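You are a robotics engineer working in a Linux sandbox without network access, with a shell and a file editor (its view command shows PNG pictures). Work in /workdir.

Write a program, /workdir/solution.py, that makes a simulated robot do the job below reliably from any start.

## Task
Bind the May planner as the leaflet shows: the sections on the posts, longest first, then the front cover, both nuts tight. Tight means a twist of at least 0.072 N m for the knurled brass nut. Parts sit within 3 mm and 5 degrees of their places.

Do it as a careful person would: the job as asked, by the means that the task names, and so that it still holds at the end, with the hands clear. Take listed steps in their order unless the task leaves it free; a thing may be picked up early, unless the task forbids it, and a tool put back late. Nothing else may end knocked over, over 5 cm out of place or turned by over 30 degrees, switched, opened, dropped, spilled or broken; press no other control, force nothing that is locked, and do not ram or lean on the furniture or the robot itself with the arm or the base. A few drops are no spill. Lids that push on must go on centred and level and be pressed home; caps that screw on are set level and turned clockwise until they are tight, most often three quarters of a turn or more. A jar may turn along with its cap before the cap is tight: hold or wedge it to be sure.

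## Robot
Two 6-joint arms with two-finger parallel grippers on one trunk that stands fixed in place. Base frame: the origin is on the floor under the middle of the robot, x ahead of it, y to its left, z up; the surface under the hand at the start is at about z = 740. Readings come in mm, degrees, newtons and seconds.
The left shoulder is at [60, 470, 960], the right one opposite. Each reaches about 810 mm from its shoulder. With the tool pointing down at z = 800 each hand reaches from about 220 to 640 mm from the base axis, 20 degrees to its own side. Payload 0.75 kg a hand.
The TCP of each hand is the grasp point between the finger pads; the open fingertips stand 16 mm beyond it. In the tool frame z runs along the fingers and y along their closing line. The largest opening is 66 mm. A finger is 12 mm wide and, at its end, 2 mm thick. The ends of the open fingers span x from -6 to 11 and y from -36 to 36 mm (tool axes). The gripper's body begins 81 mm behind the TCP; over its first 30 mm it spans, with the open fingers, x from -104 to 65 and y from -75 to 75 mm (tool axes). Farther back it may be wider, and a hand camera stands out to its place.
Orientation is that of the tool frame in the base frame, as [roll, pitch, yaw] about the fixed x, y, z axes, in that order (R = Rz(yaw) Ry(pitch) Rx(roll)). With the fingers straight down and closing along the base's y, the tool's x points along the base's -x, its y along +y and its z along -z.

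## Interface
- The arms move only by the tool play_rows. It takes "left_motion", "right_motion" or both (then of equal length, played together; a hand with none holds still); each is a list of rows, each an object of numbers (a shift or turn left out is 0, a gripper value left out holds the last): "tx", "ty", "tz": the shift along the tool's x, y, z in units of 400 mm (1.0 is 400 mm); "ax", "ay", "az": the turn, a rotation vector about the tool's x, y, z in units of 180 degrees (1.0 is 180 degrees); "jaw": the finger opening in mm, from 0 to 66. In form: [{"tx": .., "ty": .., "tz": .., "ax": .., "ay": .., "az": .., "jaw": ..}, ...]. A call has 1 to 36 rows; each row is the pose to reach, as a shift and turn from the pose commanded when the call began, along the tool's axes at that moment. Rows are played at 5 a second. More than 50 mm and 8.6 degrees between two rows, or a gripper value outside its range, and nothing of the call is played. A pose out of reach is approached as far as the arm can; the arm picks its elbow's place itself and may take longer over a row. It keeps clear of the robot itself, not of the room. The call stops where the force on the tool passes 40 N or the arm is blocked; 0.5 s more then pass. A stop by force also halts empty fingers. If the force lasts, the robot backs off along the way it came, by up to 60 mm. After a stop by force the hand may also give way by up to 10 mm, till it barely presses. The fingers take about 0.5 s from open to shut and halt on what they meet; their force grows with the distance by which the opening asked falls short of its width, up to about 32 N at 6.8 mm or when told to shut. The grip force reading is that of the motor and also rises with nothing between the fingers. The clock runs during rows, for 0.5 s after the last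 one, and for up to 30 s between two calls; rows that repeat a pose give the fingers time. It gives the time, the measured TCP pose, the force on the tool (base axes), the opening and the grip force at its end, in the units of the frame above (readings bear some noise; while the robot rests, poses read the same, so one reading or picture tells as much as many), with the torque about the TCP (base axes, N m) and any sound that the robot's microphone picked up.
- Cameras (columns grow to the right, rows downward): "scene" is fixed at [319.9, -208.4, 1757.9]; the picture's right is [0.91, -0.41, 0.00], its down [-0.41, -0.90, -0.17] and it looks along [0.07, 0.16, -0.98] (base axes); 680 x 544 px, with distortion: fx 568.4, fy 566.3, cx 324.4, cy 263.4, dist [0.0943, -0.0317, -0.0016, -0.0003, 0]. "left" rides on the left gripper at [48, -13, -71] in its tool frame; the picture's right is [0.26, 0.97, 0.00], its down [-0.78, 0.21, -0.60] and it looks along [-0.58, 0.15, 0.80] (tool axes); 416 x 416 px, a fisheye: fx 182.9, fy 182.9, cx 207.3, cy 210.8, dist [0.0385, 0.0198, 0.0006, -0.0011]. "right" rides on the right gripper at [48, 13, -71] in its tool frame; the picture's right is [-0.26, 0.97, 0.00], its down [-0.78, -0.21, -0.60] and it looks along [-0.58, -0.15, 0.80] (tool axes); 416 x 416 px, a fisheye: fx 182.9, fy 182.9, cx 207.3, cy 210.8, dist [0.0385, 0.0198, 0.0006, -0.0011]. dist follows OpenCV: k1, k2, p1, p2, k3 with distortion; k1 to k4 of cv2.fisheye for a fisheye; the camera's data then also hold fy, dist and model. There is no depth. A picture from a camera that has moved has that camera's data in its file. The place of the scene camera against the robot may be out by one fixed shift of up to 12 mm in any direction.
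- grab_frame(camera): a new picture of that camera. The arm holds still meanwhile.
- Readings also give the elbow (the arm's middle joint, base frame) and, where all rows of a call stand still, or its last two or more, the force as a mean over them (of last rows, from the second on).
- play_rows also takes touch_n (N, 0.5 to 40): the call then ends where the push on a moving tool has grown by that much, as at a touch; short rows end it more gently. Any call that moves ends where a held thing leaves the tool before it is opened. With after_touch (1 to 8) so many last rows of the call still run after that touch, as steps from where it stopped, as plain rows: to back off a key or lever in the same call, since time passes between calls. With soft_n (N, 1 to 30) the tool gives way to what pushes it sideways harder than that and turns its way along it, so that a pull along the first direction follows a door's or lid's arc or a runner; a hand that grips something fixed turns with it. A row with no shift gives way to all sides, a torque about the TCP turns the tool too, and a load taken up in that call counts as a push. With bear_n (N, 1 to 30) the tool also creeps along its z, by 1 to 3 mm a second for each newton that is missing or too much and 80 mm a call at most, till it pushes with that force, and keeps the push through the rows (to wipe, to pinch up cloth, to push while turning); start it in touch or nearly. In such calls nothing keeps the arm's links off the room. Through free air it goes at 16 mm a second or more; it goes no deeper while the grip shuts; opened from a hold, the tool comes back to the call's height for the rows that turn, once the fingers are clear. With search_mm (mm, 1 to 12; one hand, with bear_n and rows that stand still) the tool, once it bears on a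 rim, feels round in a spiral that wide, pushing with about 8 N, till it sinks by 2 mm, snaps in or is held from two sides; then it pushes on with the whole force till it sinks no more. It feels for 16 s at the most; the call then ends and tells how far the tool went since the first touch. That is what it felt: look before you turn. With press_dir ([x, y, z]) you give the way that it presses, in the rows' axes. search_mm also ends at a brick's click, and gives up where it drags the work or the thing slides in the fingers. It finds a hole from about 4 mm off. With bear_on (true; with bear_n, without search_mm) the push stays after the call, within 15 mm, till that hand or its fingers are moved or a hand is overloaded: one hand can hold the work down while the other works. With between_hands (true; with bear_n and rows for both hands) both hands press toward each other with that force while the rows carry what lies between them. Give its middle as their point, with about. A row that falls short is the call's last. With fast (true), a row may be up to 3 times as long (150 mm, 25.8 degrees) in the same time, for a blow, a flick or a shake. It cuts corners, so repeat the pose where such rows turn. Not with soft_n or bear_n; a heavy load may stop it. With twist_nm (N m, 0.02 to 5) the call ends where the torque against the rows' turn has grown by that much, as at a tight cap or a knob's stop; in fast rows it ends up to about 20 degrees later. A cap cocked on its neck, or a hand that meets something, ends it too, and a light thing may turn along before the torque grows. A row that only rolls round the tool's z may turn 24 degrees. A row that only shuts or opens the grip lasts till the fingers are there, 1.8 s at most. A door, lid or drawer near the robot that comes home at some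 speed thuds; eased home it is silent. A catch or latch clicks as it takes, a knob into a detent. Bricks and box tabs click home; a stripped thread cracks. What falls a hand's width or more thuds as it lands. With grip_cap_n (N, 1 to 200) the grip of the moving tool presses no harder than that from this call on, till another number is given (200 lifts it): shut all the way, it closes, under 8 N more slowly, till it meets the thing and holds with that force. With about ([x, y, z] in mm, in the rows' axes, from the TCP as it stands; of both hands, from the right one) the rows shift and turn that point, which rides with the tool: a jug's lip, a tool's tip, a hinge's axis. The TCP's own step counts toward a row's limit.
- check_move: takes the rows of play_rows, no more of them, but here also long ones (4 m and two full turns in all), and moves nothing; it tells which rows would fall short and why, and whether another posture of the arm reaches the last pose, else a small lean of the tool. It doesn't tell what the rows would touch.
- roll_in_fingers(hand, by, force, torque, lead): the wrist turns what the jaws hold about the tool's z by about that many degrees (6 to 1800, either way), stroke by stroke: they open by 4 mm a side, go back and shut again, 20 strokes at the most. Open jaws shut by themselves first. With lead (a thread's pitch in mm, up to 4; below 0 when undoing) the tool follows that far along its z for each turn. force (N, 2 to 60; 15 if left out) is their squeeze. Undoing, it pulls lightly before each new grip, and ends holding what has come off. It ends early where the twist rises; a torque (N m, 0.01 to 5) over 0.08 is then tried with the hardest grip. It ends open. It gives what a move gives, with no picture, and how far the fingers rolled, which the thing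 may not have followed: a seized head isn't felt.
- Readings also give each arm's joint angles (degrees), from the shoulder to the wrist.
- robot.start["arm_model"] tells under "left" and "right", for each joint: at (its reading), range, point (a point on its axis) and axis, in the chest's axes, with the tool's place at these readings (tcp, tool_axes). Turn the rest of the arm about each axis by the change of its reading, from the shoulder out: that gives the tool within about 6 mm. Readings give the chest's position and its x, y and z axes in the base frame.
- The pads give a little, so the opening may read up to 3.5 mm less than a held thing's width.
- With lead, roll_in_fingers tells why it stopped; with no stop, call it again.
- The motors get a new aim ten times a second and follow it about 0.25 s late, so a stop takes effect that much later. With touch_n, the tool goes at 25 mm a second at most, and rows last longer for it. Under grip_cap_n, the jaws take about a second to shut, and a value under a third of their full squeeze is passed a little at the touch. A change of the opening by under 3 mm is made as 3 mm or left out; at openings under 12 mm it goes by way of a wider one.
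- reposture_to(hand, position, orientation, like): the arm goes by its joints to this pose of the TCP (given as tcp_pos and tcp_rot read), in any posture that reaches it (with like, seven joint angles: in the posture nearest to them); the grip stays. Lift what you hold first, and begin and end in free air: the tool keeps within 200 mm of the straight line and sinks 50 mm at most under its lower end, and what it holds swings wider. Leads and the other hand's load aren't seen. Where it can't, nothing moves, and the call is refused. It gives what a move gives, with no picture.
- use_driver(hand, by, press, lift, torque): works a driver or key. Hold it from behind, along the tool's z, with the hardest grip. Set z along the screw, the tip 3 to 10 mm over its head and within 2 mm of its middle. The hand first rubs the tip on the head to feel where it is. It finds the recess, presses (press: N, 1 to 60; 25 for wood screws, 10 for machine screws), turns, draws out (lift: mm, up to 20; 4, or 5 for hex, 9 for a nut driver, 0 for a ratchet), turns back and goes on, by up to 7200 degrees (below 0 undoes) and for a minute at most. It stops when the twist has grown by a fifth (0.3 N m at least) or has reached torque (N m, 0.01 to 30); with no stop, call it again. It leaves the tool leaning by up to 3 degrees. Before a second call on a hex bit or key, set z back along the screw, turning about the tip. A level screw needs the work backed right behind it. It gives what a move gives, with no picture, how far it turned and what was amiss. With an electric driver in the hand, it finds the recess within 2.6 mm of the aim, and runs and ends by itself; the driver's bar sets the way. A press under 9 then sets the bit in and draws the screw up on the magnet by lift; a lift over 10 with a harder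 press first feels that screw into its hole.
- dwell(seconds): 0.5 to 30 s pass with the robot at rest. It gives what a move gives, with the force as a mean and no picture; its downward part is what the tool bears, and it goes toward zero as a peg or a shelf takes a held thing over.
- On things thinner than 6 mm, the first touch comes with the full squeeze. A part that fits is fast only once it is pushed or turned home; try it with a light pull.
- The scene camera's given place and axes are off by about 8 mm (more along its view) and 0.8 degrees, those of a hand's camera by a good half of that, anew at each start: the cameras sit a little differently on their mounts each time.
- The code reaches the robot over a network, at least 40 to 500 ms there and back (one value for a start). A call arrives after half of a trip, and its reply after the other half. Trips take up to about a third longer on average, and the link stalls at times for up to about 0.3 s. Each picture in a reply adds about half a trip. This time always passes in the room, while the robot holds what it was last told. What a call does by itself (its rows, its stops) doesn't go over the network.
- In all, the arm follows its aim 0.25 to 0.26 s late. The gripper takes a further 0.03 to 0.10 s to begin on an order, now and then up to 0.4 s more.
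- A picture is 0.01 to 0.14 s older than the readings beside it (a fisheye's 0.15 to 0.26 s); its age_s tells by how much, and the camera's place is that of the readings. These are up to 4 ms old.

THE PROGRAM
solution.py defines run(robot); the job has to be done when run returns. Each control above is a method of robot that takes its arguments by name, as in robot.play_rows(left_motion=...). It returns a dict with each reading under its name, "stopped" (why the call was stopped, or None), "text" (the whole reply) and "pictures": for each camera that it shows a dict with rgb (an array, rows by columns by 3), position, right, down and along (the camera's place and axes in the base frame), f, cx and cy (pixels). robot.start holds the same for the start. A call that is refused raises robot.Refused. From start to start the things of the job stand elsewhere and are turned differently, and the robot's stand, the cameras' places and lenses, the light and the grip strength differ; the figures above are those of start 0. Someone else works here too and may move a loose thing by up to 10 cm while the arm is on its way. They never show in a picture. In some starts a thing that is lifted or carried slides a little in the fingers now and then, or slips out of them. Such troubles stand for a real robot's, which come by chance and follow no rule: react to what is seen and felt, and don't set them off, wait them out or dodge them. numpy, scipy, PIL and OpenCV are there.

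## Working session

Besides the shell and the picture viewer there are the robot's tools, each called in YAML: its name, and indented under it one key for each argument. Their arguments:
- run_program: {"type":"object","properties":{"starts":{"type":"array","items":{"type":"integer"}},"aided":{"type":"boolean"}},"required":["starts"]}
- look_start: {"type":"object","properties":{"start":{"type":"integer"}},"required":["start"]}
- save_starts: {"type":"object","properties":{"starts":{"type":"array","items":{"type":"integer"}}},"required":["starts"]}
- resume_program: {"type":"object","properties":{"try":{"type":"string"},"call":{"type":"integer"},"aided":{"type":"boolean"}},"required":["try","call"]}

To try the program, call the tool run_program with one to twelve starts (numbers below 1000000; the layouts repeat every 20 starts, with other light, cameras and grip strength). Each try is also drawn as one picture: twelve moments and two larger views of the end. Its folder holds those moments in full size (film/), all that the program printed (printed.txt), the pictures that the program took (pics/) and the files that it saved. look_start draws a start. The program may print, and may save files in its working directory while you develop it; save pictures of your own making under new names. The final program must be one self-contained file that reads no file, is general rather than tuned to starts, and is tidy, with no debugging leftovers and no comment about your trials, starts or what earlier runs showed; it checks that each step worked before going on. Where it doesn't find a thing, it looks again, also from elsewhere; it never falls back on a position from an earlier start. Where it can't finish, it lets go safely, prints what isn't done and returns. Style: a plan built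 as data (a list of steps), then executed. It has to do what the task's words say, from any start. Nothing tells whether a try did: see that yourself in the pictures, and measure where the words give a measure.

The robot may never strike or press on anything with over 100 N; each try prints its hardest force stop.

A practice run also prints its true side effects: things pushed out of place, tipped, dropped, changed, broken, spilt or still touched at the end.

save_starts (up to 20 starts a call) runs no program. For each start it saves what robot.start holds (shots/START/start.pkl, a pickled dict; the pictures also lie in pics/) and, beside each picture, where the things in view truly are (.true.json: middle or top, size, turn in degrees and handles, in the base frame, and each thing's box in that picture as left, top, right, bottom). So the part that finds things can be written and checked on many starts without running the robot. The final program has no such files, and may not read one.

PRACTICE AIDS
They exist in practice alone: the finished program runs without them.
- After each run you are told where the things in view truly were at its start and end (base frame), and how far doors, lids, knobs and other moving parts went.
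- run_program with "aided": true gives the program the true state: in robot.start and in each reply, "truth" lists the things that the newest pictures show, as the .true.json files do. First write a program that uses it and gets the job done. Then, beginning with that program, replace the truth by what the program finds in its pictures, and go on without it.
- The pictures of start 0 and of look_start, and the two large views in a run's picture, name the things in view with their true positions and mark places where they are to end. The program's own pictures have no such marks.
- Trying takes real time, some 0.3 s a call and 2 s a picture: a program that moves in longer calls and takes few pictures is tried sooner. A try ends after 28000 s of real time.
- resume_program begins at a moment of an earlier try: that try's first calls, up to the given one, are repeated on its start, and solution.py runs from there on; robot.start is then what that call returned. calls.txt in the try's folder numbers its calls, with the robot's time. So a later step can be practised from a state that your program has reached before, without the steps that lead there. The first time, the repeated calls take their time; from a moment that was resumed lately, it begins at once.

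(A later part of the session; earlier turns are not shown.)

```bash
cd /workdir && ls runs | tail -20; for s in 0 2; do echo == $s; grep -E "DROP|fallen|leaf |SETBACK|step" runs/025_start$s/dbg.txt | awk 'BEGIN{p=0} /DROP/{p=1} p' | cut -c1-170 | tail -45; done
```

```text
023_start26
023_start27
023_start29
023_start32
023_start33
023_start34
023_start35
023_start36
023_start37
023_start39
024_start0
024_start2
024_start20
024_start8
025_start0
025_start2
025_start20
025_start32
025_start37
025_start8
== 0
[103/24] DROP purple section x -12
[104/24] SETBACK injected drop at -12
[116/27] fallen 206/206 0.16 [-17.  49.   7.] [0. 1. 0.] purple section
[137/32] fallen 154/186 0.37 [44. 45. 28.] [ -3. -42.   0.] blue section
[137/32] fallen 155/189 0.35 [45. 44. 25.] [ -2. -40.   0.] blue section
[137/32] fallen 154/189 0.32 [44. 44. 26.] [ -2. -41.   0.] blue section
[137/32] fallen 153/188 0.34 [44. 44. 27.] [ -3. -42.   0.] blue section
[137/32] fallen 152/187 0.34 [44. 45. 28.] [ -3. -42.   0.] blue section
[137/32] fallen 150/184 0.32 [44. 36. 29.] [ -0. -42.   0.] blue section
[137/32] fallen 152/199 0.28 [47. 44. 21.] [ -0. -35.   0.] None
[137/32] fallen 151/198 0.24 [46. 45. 24.] [  0. -38.  -0.] None
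[137/32] fallen 150/198 0.24 [46. 44. 22.] [ -0. -36.   0.] None
[139/33] leaf left 205/205 0.18 inn [-0.4 -0.5 -0.5 -0.3  0.5 -0.6] sig [0.  0.1 0.1 0.1 0.3 0. ]
[141/34] leaf left 180/180 0.15 inn [-0.5 -0.1  0.  -0.1 -0.1 -0.2] sig [0.  0.1 0.1 0.1 0.3 0. ]
[181/39] step put the orange section on the posts
[183/40] leaf right 193/195 0.26 inn [-0.1 -8.1 -4.3  1.1  0.9 -0.7] sig [0.1 0.1 0.2 0.1 0.5 0. ]
[185/41] leaf right 192/192 0.19 inn [ 1.2  1.1 -0.6 -0.3 -0.2 -0.3] sig [0.  0.1 0.1 0.1 0.3 0. ]
[221/46] step put the yellow section on the posts
[223/47] leaf left 185/185 0.17 inn [-0.4 -3.1 -0.   0.2 -0.1  0.2] sig [0.  0.1 0.1 0.1 0.4 0. ]
[225/48] leaf left 184/184 0.14 inn [-0.6 -0.5  0.  -0.1 -0.1 -0.2] sig [0.  0.1 0.1 0.1 0.2 0. ]
[235/48] DROP yellow section x 25
[236/48] SETBACK injected drop at 25
[246/51] fallen 139/182 0.17 [30. 38. 33.] [ 0.  1. -2.] yellow section
[248/52] leaf right 116/185 0.19 inn [ 1.   0.2 -0.1 -0.1 -2.3 -0.3] sig [0.1 0.1 0.2 0.2 0.7 0.1]
[248/52] SETBACK the yellow section isn't where it was
[258/55] fallen 135/182 0.18 [29. 38. 33.] [ 0.  1. -2.] yellow section
[260/56] leaf right 114/185 0.19 inn [ 0.8  0.3 -0.2  0.  -2.8 -0.4] sig [0.1 0.1 0.2 0.2 0.7 0.1]
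[260/56] SETBACK the yellow section isn't where it was
[270/59] fallen 138/182 0.18 [30. 38. 32.] [ 0.  1. -2.] yellow section
[272/60] leaf right 116/185 0.20 inn [ 0.7  0.2  0.5 -0.  -3.5 -0.4] sig [0.1 0.1 0.2 0.2 0.6 0.1]
[272/60] SETBACK the yellow section isn't where it was
[282/63] fallen 138/182 0.17 [30. 38. 32.] [ 0.  1. -2.] yellow section
[284/64] leaf right 115/185 0.25 inn [ 0.8  0.5  0.4  0.  -3.3 -0.3] sig [0.1 0.1 0.2 0.2 0.7 0.1]
[284/64] SETBACK the yellow section isn't where it was
[294/67] fallen 139/182 0.18 [30. 38. 32.] [ 0.  0. -2.] yellow section
[296/68] leaf right 116/185 0.17 inn [ 1.1  0.5 -0.  -0.  -2.  -0.3] sig [0.1 0.1 0.2 0.2 0.8 0.1]
[296/68] SETBACK the yellow section isn't where it was
== 2
[128/26] DROP purple section x 48
[129/26] SETBACK injected drop at 48
[141/29] fallen 131/205 0.22 [34. 39. 24.] [ 5. -5. -3.] None
[141/29] fallen 129/202 0.17 [34. 39. 24.] [ 6. -2. -3.] None
[141/29] fallen 128/202 0.16 [34. 39. 25.] [ 6. -2. -3.] None
[141/29] fallen 126/206 0.29 [34. 38. 20.] [  0. -21.  -4.] purple section
[167/34] fallen 129/203 0.22 [30. 37. 26.] [ 6. -1.  1.] None
[167/34] fallen 128/203 0.24 [30. 37. 26.] [ 6. -1.  1.] None
[167/34] fallen 126/205 0.22 [30. 36. 24.] [-0. -3.  0.] purple section
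[175/37] leaf right 112/205 0.20 inn [ 2.9 -0.1  7.   9.   4.2 -2.2] sig [0.1 0.1 0.3 0.2 0.5 0.1]
[175/37] SETBACK the purple section isn't where it was
[185/40] fallen 129/203 0.22 [30. 36. 25.] [ 6. -1.  1.] None
[185/40] fallen 128/203 0.22 [30. 36. 25.] [ 6. -1.  1.] None
[185/40] fallen 97/122 0.11 [12. 36. 31.] [ -4. -74.   3.] orange section
[185/40] fallen 125/205 0.20 [30. 36. 24.] [-1. -3.  0.] purple section
[187/41] leaf right 125/205 0.25 inn [-0.4 -0.5 -2.6  5.5  3.3 -1.3] sig [0.1 0.1 0.3 0.2 0.5 0.1]
[187/41] SETBACK the purple section isn't where it was
[197/44] fallen 128/202 0.22 [30. 37. 27.] [ 7. -1.  1.] None
[197/44] fallen 128/205 0.23 [30. 36. 25.] [-1. -3.  0.] purple section
[199/45] leaf right 114/205 0.20 inn [ 2.9 -0.2  6.5  8.6  4.2 -2. ] sig [0.1 0.1 0.3 0.2 0.5 0.1]
[199/45] SETBACK the purple section isn't where it was
[209/48] fallen 128/202 0.20 [30. 36. 25.] [ 6. -1.  1.] None
[209/48] fallen 127/202 0.19 [30. 36. 25.] [ 6. -1.  1.] None
[209/48] fallen 126/205 0.21 [30. 35. 24.] [-1. -3.  0.] purple section
[211/49] leaf right 119/206 0.26 inn [ 1.7 -0.4  4.5 -4.2  2.1  1.4] sig [0.1 0.2 0.2 0.2 0.6 0.1]
[211/49] SETBACK the purple section isn't where it was
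[221/52] fallen 130/203 0.20 [30. 36. 25.] [ 6. -1.  1.] None
[221/52] fallen 99/123 0.14 [12. 36. 31.] [ -4. -73.   3.] orange section
[221/52] fallen 127/205 0.23 [30. 36. 24.] [-1. -4.  0.] purple section
[223/53] leaf right 115/205 0.21 inn [ 2.4  0.4  6.7  8.6  4.6 -2. ] sig [0.2 0.1 0.3 0.2 0.5 0.1]
[223/53] SETBACK the purple section isn't where it was
```

```bash
cd /workdir && cat dev/lib.py dev/draw.py dev/views.py dev/ed.py dev/calls.py; cat /tmp/f1.py
```

```text
import glob,pickle,os,sys,json
for _f in sorted(glob.glob('/workdir/src/*.py')): exec(compile(open(_f).read(),_f,'exec'))
exec(open('/workdir/dev/draw.py').read())
def TRACE(*a): pass
def load_views(run):
    V=pickle.load(open(f'/tmp/views/{run}.pkl','rb'))
    return V
def mkview(e):
    v=View(dict(e['raw'],rgb=cv2.imdecode(e['raw']['rgb'],1))); v.free=np.unpackbits(e['free'])[:416*416].reshape(416,416)>0; v.board=e['board']; return v
RUNS=[os.path.basename(f)[:-4] for f in sorted(glob.glob('/tmp/views/*.pkl'))]
np.set_printoptions(precision=2,suppress=True,linewidth=200)
def save(fn,im): cv2.imwrite(fn,np.clip(im,0,255).astype(np.uint8)[...,::-1])
def draw(v,sets,k=2,mask=True):
    im=cv2.resize(v.rgb,None,fx=k,fy=k,interpolation=cv2.INTER_CUBIC).clip(0,255).astype(np.uint8).copy()
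    if mask:
        cs,_=cv2.findContours(cv2.resize(v.free.astype(np.uint8),None,fx=k,fy=k,interpolation=cv2.INTER_NEAREST),cv2.RETR_LIST,cv2.CHAIN_APPROX_NONE); cv2.drawContours(im,cs,-1,(255,255,0),1)
    for P,col in sets:
        for u in v.pixels(P): cv2.circle(im,tuple(np.round(((u+.5)*k-.5)*4).astype(int).tolist()),3,col,-1,shift=2)
    return im
def grid(ims,cols):
    h=max(i.shape[0] for i in ims); w=max(i.shape[1] for i in ims); M=np.zeros((h*((len(ims)+cols-1)//cols),w*cols,3),np.uint8)
    for i,im in enumerate(ims): M[(i//cols)*h:(i//cols)*h+im.shape[0],(i%cols)*w:(i%cols)*w+im.shape[1]]=np.clip(im,0,255)
    return M
# dumps the views of a run with their board poses: views.py RUN -> /tmp/views/RUN.pkl
import os,sys; name=sys.argv[1]; os.environ['DBG']=f'/tmp/views/{name}.txt'
exec(compile(open(f'/workdir/runs/{name}/solution.py').read(),'solution','exec'),globals())
SHOTS=__import__('collections').deque(maxlen=0); OUT={}; _T=TRACE; LAST={}
_vi=View.__init__
def vi(self,p): _vi(self,p); self.raw=dict(p,rgb=cv2.imencode('.png',p['rgb'])[1])
View.__init__=vi
def TRACE(tag,*a):
    _T(tag,*a)
    if tag in('track','leaf','held','seated','nutfit'):
        arm,view,fit=a[:3]; job=STATE['job']
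        e=OUT.setdefault(STATE['pics'] if tag!='track' else STATE['pics'],{}) if False else OUT.setdefault(id(view.raw),dict(raw=view.raw,n=STATE['pics'],side=arm.side,free=np.packbits(view.free),fits=[],board=view.board,leaves={k:l.T for k,l in job.leaves.items()},stack=[l.name for l in job.stack],mount=arm.mount,jaw=arm.jaw,step=STATE['done']))
        e['fits'].append((tag,fit.T,fit.used,fit.seen,len(a[3])))
        if tag=='track' and fit.used>=35 and fit.share>0.5: e['board']=fit.T
os.makedirs(f'/tmp/views/s_{name}',exist_ok=True); STATE['dir']=f'/tmp/views/s_{name}'
try: _run(Recorder(None,load_log(f'/workdir/runs/{name}/log.pkl')))
except SystemExit as e: print(e)
pickle.dump(list(OUT.values()),open(f'/tmp/views/{name}.pkl','wb'))
def sub(fn,old,new,count=1):
    fn='/workdir/src/'+fn; s=open(fn).read(); assert old in s,(fn,old[:60]); open(fn,'w').write(s.replace(old,new) if count==0 else s.replace(old,new,count))
def cut(fn,start,end,new):
    fn='/workdir/src/'+fn; s=open(fn).read(); a=s.index(start); b=s.index(end,a) if end else len(s); open(fn,'w').write(s[:a]+new+s[b:])
import pickle,sys,numpy as np
np.set_printoptions(precision=2,suppress=True,linewidth=200)
L=pickle.load(open(f'/workdir/runs/{sys.argv[1]}/log.pkl','rb')); a,b=int(sys.argv[2]),int(sys.argv[3]); side=sys.argv[4] if len(sys.argv)>4 else 'left'
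for i in range(a,min(b+1,len(L))):
    n,kw,r=L[i]
    m=kw.get(side+'_motion')
    s=''
    if m:
        l=m[-1]; s=f"n{len(m)} t{np.array([l['tx'],l['ty'],l['tz']])*400} a{np.array([l['ax'],l['ay'],l['az']])*180} jaw{l.get('jaw','')}"
    o={k:v for k,v in kw.items() if not k.endswith('motion')}
    if side+'_tcp_pos' in r: print(i,n[:4],s,o if n=='play_rows' and o else '','->',r[side+'_tcp_pos'],r[side+'_tcp_rot'],'F',r[side+'_force'],'T',r[side+'_wrist_torque'][2],'w',r[side+'_gripper_width'],(r['stopped'] or '')[:90])
    else: print(i,n)
exec(open('/workdir/dev/lib.py').read())
import time
def TRACE(tag,*a):
    if tag=='fallen' and not seen:
        view,fit,leaf,name=a; T=inv(view.board)@fit.T; seen.append(1); print('  ',f'{fit.used}/{fit.seen} {fit.rms:.2f}',apply(T,leaf.middle).round(0),turn_of(T).round(0),name,end='')
        ims.append(draw(view,[(apply(fit.T,leaf.edges.point),(255,0,0))],1,False))
ims=[]
V=load_views('023_start36'); leaf=Leaf(COVER,112,3)
for e in [e for e in V if e['step']==11][3:18]:
    v=mkview(e); seen=[]; t=time.time(); print(e['n'],e['side'],inv(v.board)[:3,3].round(0),end=''); T=find_fallen(v,leaf,43); print(' ->',T is not None,'%.1fs'%(time.time()-t))
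save('/tmp/m.png',grid(ims,5))
V=load_views('023_start37')
for e in V[:8]:
    print(e['n'],e['side'],list(find_leaves(mkview(e))))
```

```bash
cd /workdir && for s in 37 32 20; do echo == $s; grep -E "DROP|fallen|leaf |SETBACK|step" runs/025_start$s/dbg.txt | awk 'BEGIN{p=0} /DROP/{p=1} p' | cut -c1-150 | uniq -w 18 | tail -26; done; python dev/replay.py 025_start0 "[51,52]" 2 2; cp /tmp/m.png /tmp/a0.png; python dev/replay.py 025_start2 "[29,37]" 2 2; cp /tmp/m.png /tmp/a2.png; python -c "
import cv2,numpy as np
cv2.imwrite('/tmp/m.png',cv2.resize(np.vstack([cv2.imread('/tmp/a0.png'),cv2.imread('/tmp/a2.png')]),None,fx=.8,fy=.8,interpolation=cv2.INTER_AREA))"
```

```text
== 37
[158/38] leaf right 199/201 0.27 inn [ 1.8  0.8  2.7 -0.3 14.5 -0.6] sig [0.1 0.1 0.2 0.1 0.4 0. ]
[160/39] leaf right 185/192 0.18 inn [ 0.7  0.8  2.1 -0.4  1.9 -0. ] sig [0.  0.1 0.1 0.1 0.3 0. ]
[206/44] step put the orange section on the posts
[208/45] leaf right 180/198 0.38 inn [ 2.3  1.6 -5.7  0.9  3.9 -0.5] sig [0.1 0.1 0.1 0.2 0.8 0. ]
[210/46] leaf right 190/191 0.22 inn [ 0.9 -0.7 -2.4 -0.4 -2.6 -0.3] sig [0.  0.1 0.1 0.1 0.3 0. ]
[247/52] step put the yellow section on the posts
[255/55] leaf left 180/185 0.27 inn [ 0.9 -2.4  3.3  1.2  1.7  0.3] sig [0.1 0.1 0.1 0.2 0.5 0. ]
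[257/56] leaf left 184/184 0.23 inn [-0.3  0.1 -1.1 -0.7 -0.9 -0.1] sig [0.  0.1 0.1 0.1 0.3 0. ]
[265/56] DROP yellow section x 11
[266/56] SETBACK injected drop at 11
[276/59] fallen 115/118 0.18 [ 9. 37. 23.] [  0. -41.  -0.] yellow section
[300/64] fallen 159/181 0.32 [47. 37. 41.] [-1.  8. -1.] yellow section
[302/65] leaf right 111/171 0.16 inn [ 7.4  0.6 -3.8  0.2 13.5  1. ] sig [0.1 0.2 0.3 0.3 0.5 0.1]
[302/65] SETBACK the yellow section isn't where it was
[312/68] fallen 157/181 0.25 [47. 37. 41.] [-0.  8. -1.] yellow section
[314/69] leaf right 125/181 0.19 inn [  4.1  -1.1  -0.8  -0.1 -21.1   0.8] sig [0.1 0.2 0.4 0.4 0.4 0.1]
[314/69] SETBACK the yellow section isn't where it was
[324/72] fallen 163/181 0.35 [48. 36. 38.] [-2.  7. -1.] yellow section
[326/73] leaf right 124/180 0.19 inn [  2.3  -0.7   3.3   1.3 -21.4   1.4] sig [0.1 0.2 0.5 0.4 0.5 0.1]
[326/73] SETBACK the yellow section isn't where it was
[336/76] fallen 164/181 0.35 [47. 37. 39.] [-2.  7. -1.] yellow section
[338/77] leaf right 125/181 0.19 inn [  3.   -1.    0.3   1.1 -19.8   1.3] sig [0.1 0.2 0.4 0.4 0.4 0.1]
[338/77] SETBACK the yellow section isn't where it was
[348/80] fallen 160/181 0.28 [47. 37. 41.] [-1.  8. -1.] yellow section
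[350/81] leaf right 119/173 0.17 inn [  4.1  -0.6   0.5   0.4 -21.7   0.8] sig [0.1 0.2 0.4 0.4 0.4 0.1]
[350/81] SETBACK the yellow section isn't where it was
== 32
[249/52] step put the yellow section on the posts
[251/53] leaf left 168/185 0.32 inn [ 3.1  0.2  1.1  0.8  3.9 -0.1] sig [0.1 0.2 0.1 0.2 0.6 0. ]
[253/54] leaf left 180/184 0.25 inn [ 0.4 -0.7 -1.4 -0.4 -1.8  0.1] sig [0.  0.1 0.1 0.1 0.2 0. ]
[264/54] DROP yellow section x 17
[265/54] SETBACK injected drop at 17
[275/57] fallen 115/117 0.18 [11. 36. 25.] [  0. -47.  -0.] yellow section
[300/62] fallen 171/182 0.34 [46. 37. 39.] [-3.  3. -2.] yellow section
[308/65] leaf right 148/183 0.25 inn [  3.3  -3.   -2.8   2.5 -16.1   1. ] sig [0.1 0.2 0.3 0.3 0.4 0.1]
[310/66] leaf right 136/181 0.22 inn [-3.   0.9 -2.7  0.1 -1.8  0.3] sig [0.  0.1 0.1 0.1 0.3 0. ]
[310/66] SETBACK the yellow section isn't where it was
[322/69] fallen 171/181 0.36 [46. 37. 40.] [-1.  5. -1.] yellow section
[324/70] leaf right 149/182 0.30 inn [  4.1  -3.4  -5.3   1.2 -16.2   0.6] sig [0.1 0.2 0.2 0.3 0.4 0.1]
[326/71] leaf right 136/181 0.21 inn [-2.6  0.7 -1.8  0.1 -2.6  0.3] sig [0.  0.1 0.1 0.1 0.3 0. ]
[326/71] SETBACK the yellow section isn't where it was
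[338/74] fallen 167/181 0.34 [46. 37. 41.] [-2.  4. -1.] yellow section
[340/75] leaf right 140/179 0.26 inn [  3.9  -3.8  -6.3   1.7 -17.3   0.8] sig [0.1 0.2 0.3 0.2 0.4 0.1]
[342/76] leaf right 136/180 0.20 inn [-2.4  0.5 -1.1  0.  -1.3  0.4] sig [0.  0.1 0.1 0.1 0.3 0. ]
[342/76] SETBACK the yellow section isn't where it was
[354/79] fallen 167/181 0.34 [45. 37. 41.] [-2.  5. -1.] yellow section
[356/80] leaf right 144/182 0.27 inn [  4.3  -3.   -4.6   1.5 -18.    0.7] sig [0.1 0.2 0.3 0.3 0.4 0.1]
[358/81] leaf right 137/181 0.22 inn [-3.5  0.5 -2.5  0.  -1.9  0.4] sig [0.  0.1 0.1 0.1 0.3 0. ]
[358/81] SETBACK the yellow section isn't where it was
[370/84] fallen 171/182 0.40 [46. 36. 38.] [-3.  4. -2.] yellow section
[372/85] leaf right 145/182 0.28 inn [  3.   -2.9  -2.7   2.6 -16.    1.1] sig [0.1 0.2 0.2 0.2 0.4 0.1]
[374/86] leaf right 136/180 0.25 inn [-2.3  1.9 -2.6  0.  -0.2  0.3] sig [0.  0.2 0.2 0.1 0.5 0. ]
[374/86] SETBACK the yellow section isn't where it was
== 20
[399/102] fallen 87/100 0.25 [27. 43. 21.] [ -5. -74.   5.] None
[399/102] fallen 77/92 0.37 [46. 45. 48.] [  2. -38.  -1.] None
[402/103] fallen 138/168 0.33 [48. 48. 15.] [  1. -17.  -0.] blue section
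[426/107] SETBACK the blue section won't come away from the stack
[436/110] fallen 149/176 0.33 [43. 45. 49.] [ -0. -25.  -0.] None
[439/111] fallen 141/177 0.14 [44. 22. 50.] [  1. -18.   0.] None
[442/112] fallen 16/17 0.15 [33. 47. 22.] [ -1. -48.  -1.] None
[445/113] fallen 9/9 0.38 [27. 19. 23.] [  0. -18.   7.] None
[445/113] fallen 10/12 0.41 [16. 23. 28.] [  2. -67.   5.] None
[445/113] fallen 8/8 0.30 [31. 16. 23.] [-1. -9.  5.] None
[445/113] fallen 9/11 0.36 [27. 20. 25.] [  1. -36.   5.] None
[445/113] fallen 8/9 0.33 [27. 23. 23.] [  1. -28.   6.] None
[448/114] fallen 145/181 0.35 [47. 42. 29.] [ -0. -27.   0.] None
[448/114] fallen 97/101 0.12 [70. 44. 28.] [ -9. -96.   8.] None
[448/114] fallen 85/97 0.17 [27. 42. 20.] [ -5. -74.   5.] None
[448/114] fallen 79/104 0.32 [46. 51. 52.] [ -3. -40.   2.] None
[448/114] fallen 80/109 0.32 [46. 50. 45.] [ -2. -36.   1.] None
[448/114] fallen 78/105 0.29 [46. 50. 46.] [ -3. -37.   1.] None
[451/115] fallen 137/165 0.40 [48. 48. 19.] [  2. -19.  -0.] blue section
[476/120] fallen 154/181 0.36 [43. 46. 49.] [  2. -22.   0.] None
[479/121] fallen 136/158 0.26 [43. 42. 50.] [  0. -26.   0.] blue section
[481/122] leaf left 164/214 0.24 inn [ 0.4 -2.6 -2.2 -0.5 -4.9 -0.6] sig [0.1 0.1 0.2 0.2 0.3 0.1]
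[483/123] leaf left 139/175 0.31 inn [-0.5 -1.9  1.5 -0.1  0.8  0.1] sig [0.  0.2 0.2 0.1 0.5 0. ]
[490/123] SETBACK the fingers missed the blue section
[504/126] fallen 168/195 0.28 [46. 42. 28.] [  2. -31.   3.] None
[504/126] SETBACK a place is out of the arm's reach
Trying to put the purple section on the posts: injected drop at -12
Trying to put the yellow section on the posts: injected drop at 25
Trying to put the yellow section on the posts: the yellow section isn't where it was
Trying to put the yellow section on the posts: the yellow section isn't where it was
Trying to put the yellow section on the posts: the yellow section isn't where it was
Trying to put the yellow section on the posts: the yellow section isn't where it was
Trying to put the yellow section on the posts: the yellow section isn't where it was
Not done: put the yellow section on the posts; put the green section on the posts; put the red section on the posts; put the pink section on the posts; put the front cover on the posts; bring the posts within upright reach; screw the first nut tight; screw the second nut tight; slide the board back to its place
Trying to put the purple section on the posts: injected drop at 48
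Trying to put the purple section on the posts: the purple section isn't where it was
Trying to put the purple section on the posts: the purple section isn't where it was
Trying to put the purple section on the posts: the purple section isn't where it was
Trying to put the purple section on the posts: the purple section isn't where it was
Trying to put the purple section on the posts: the purple section isn't where it was
Not done: put the purple section on the posts; put the orange section on the posts; put the yellow section on the posts; put the green section on the posts; put the red section on the posts; put the pink section on the posts; put the front cover on the posts; bring the posts within upright reach; screw the first nut tight; screw the second nut tight; slide the board back to its place
```

View /tmp/m.png

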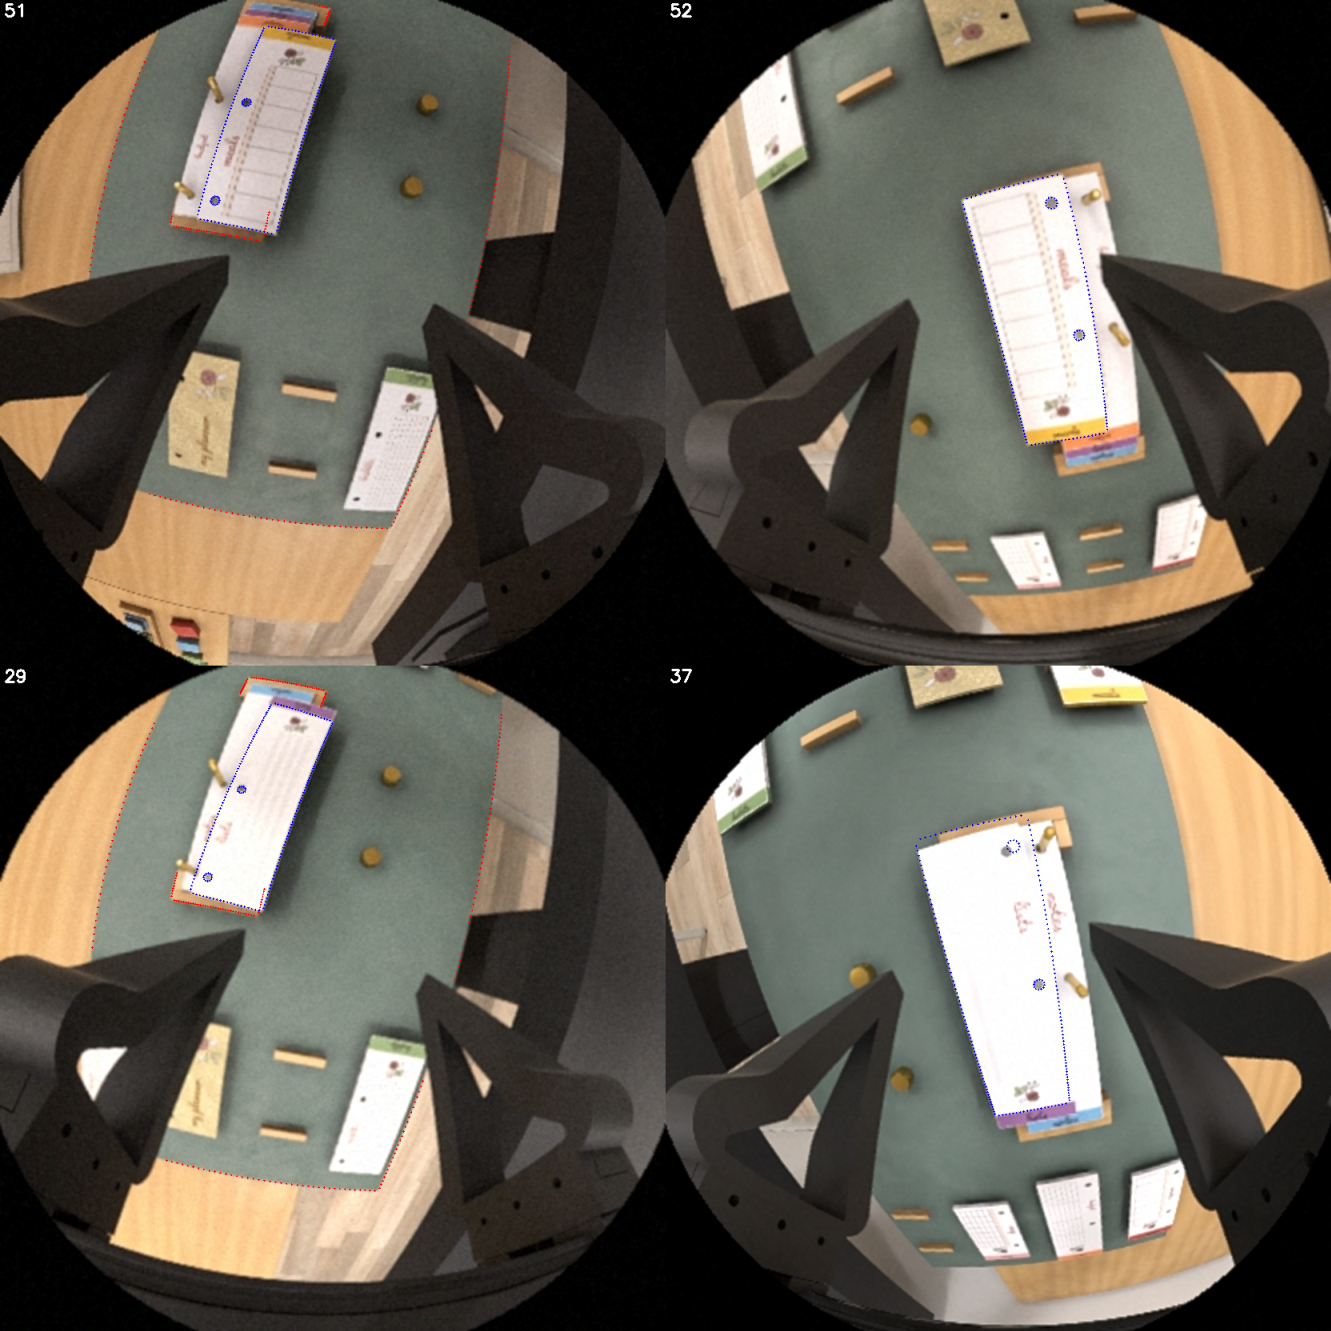

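```bash
cd /workdir && python dev/replay.py 025_start20 "[110,111,114,115,122,123]" 3 1 >/dev/null; cp /tmp/m.png /tmp/a0.png; python dev/replay.py 025_start37 "[59,64,65]" 3 1 > /dev/null; cp /tmp/m.png /tmp/a2.png; python -c "
import cv2,numpy as np
cv2.imwrite('/tmp/m.png',cv2.resize(np.vstack([cv2.imread('/tmp/a0.png'),cv2.imread('/tmp/a2.png')]),None,fx=1.1,fy=1.1,interpolation=cv2.INTER_CUBIC))"; grep -E "DROP|fallen|leaf |SETBACK" runs/025_start8/dbg.txt | uniq -w 16 | cut -c1-130 | grep -A4 DROP
```

```text
[50/14] DROP blue section x 41
[51/14] SETBACK injected drop at 41
[63/17] fallen 205/214 0.17 [37. 37. 20.] [ 1. -0.  1.] blue section
[71/20] leaf right 188/216 0.24 inn [ 0.1 -0.9  4.2 -1.1 -6.5  0.2] sig [0.  0.1 0.2 0.2 0.4 0. ]
[73/21] leaf right 177/211 0.22 inn [-0.6 -0.4 -1.8 -0.  -0.8 -0.1] sig [0.  0.1 0.2 0.1 0.4 0. ]
--
[168/37] DROP orange section x 48
[169/37] SETBACK injected drop at 48
[179/40] fallen 174/182 0.21 [42. 38. 44.] [  1. -32.  -0.] orange section
[181/41] leaf right 177/186 0.27 inn [ 1.1 -1.7 -1.  -2.9  0.2  1. ] sig [0.1 0.1 0.2 0.2 0.3 0.1]
[183/42] leaf right 166/182 0.20 inn [ 0.3  1.5 -0.2  0.  -1.  -0.1] sig [0.  0.1 0.1 0.1 0.2 0. ]
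--
[272/56] DROP green section x 20
[273/56] SETBACK injected drop at 20
[285/59] fallen 104/112 0.24 [15. 38. 14.] [  3. -52.  -1.] None
[308/64] fallen 146/177 0.32 [50. 35. 26.] [  1. -26.   1.] None
[310/65] leaf right 178/179 0.27 inn [-0.5 -0.7 -1.1  0.2  1.   0.2] sig [0.1 0.1 0.1 0.2 0.5 0. ]
--
[399/80] DROP pink section x -4
[400/80] SETBACK injected drop at -4
[412/83] fallen 157/157 0.19 [-10.  39.  14.] [  0. -17.   0.] pink section
[433/88] fallen 153/153 0.17 [50. 39. 40.] [-0.  1. -0.] red section
[435/89] leaf right 159/159 0.31 inn [-0.3 -1.2 -0.7  0.2  0.7  0.3] sig [0.1 0.1 0.1 0.3 0.5 0.1]
--
[590/121] DROP nut x 3
[591/121] SETBACK injected nut drop
[609/127] SETBACK the fingers didn't get down beside the nut
[631/133] SETBACK the fingers didn't get down beside the nut
[894/153] DROP nut x 45
[895/153] SETBACK injected nut drop
```

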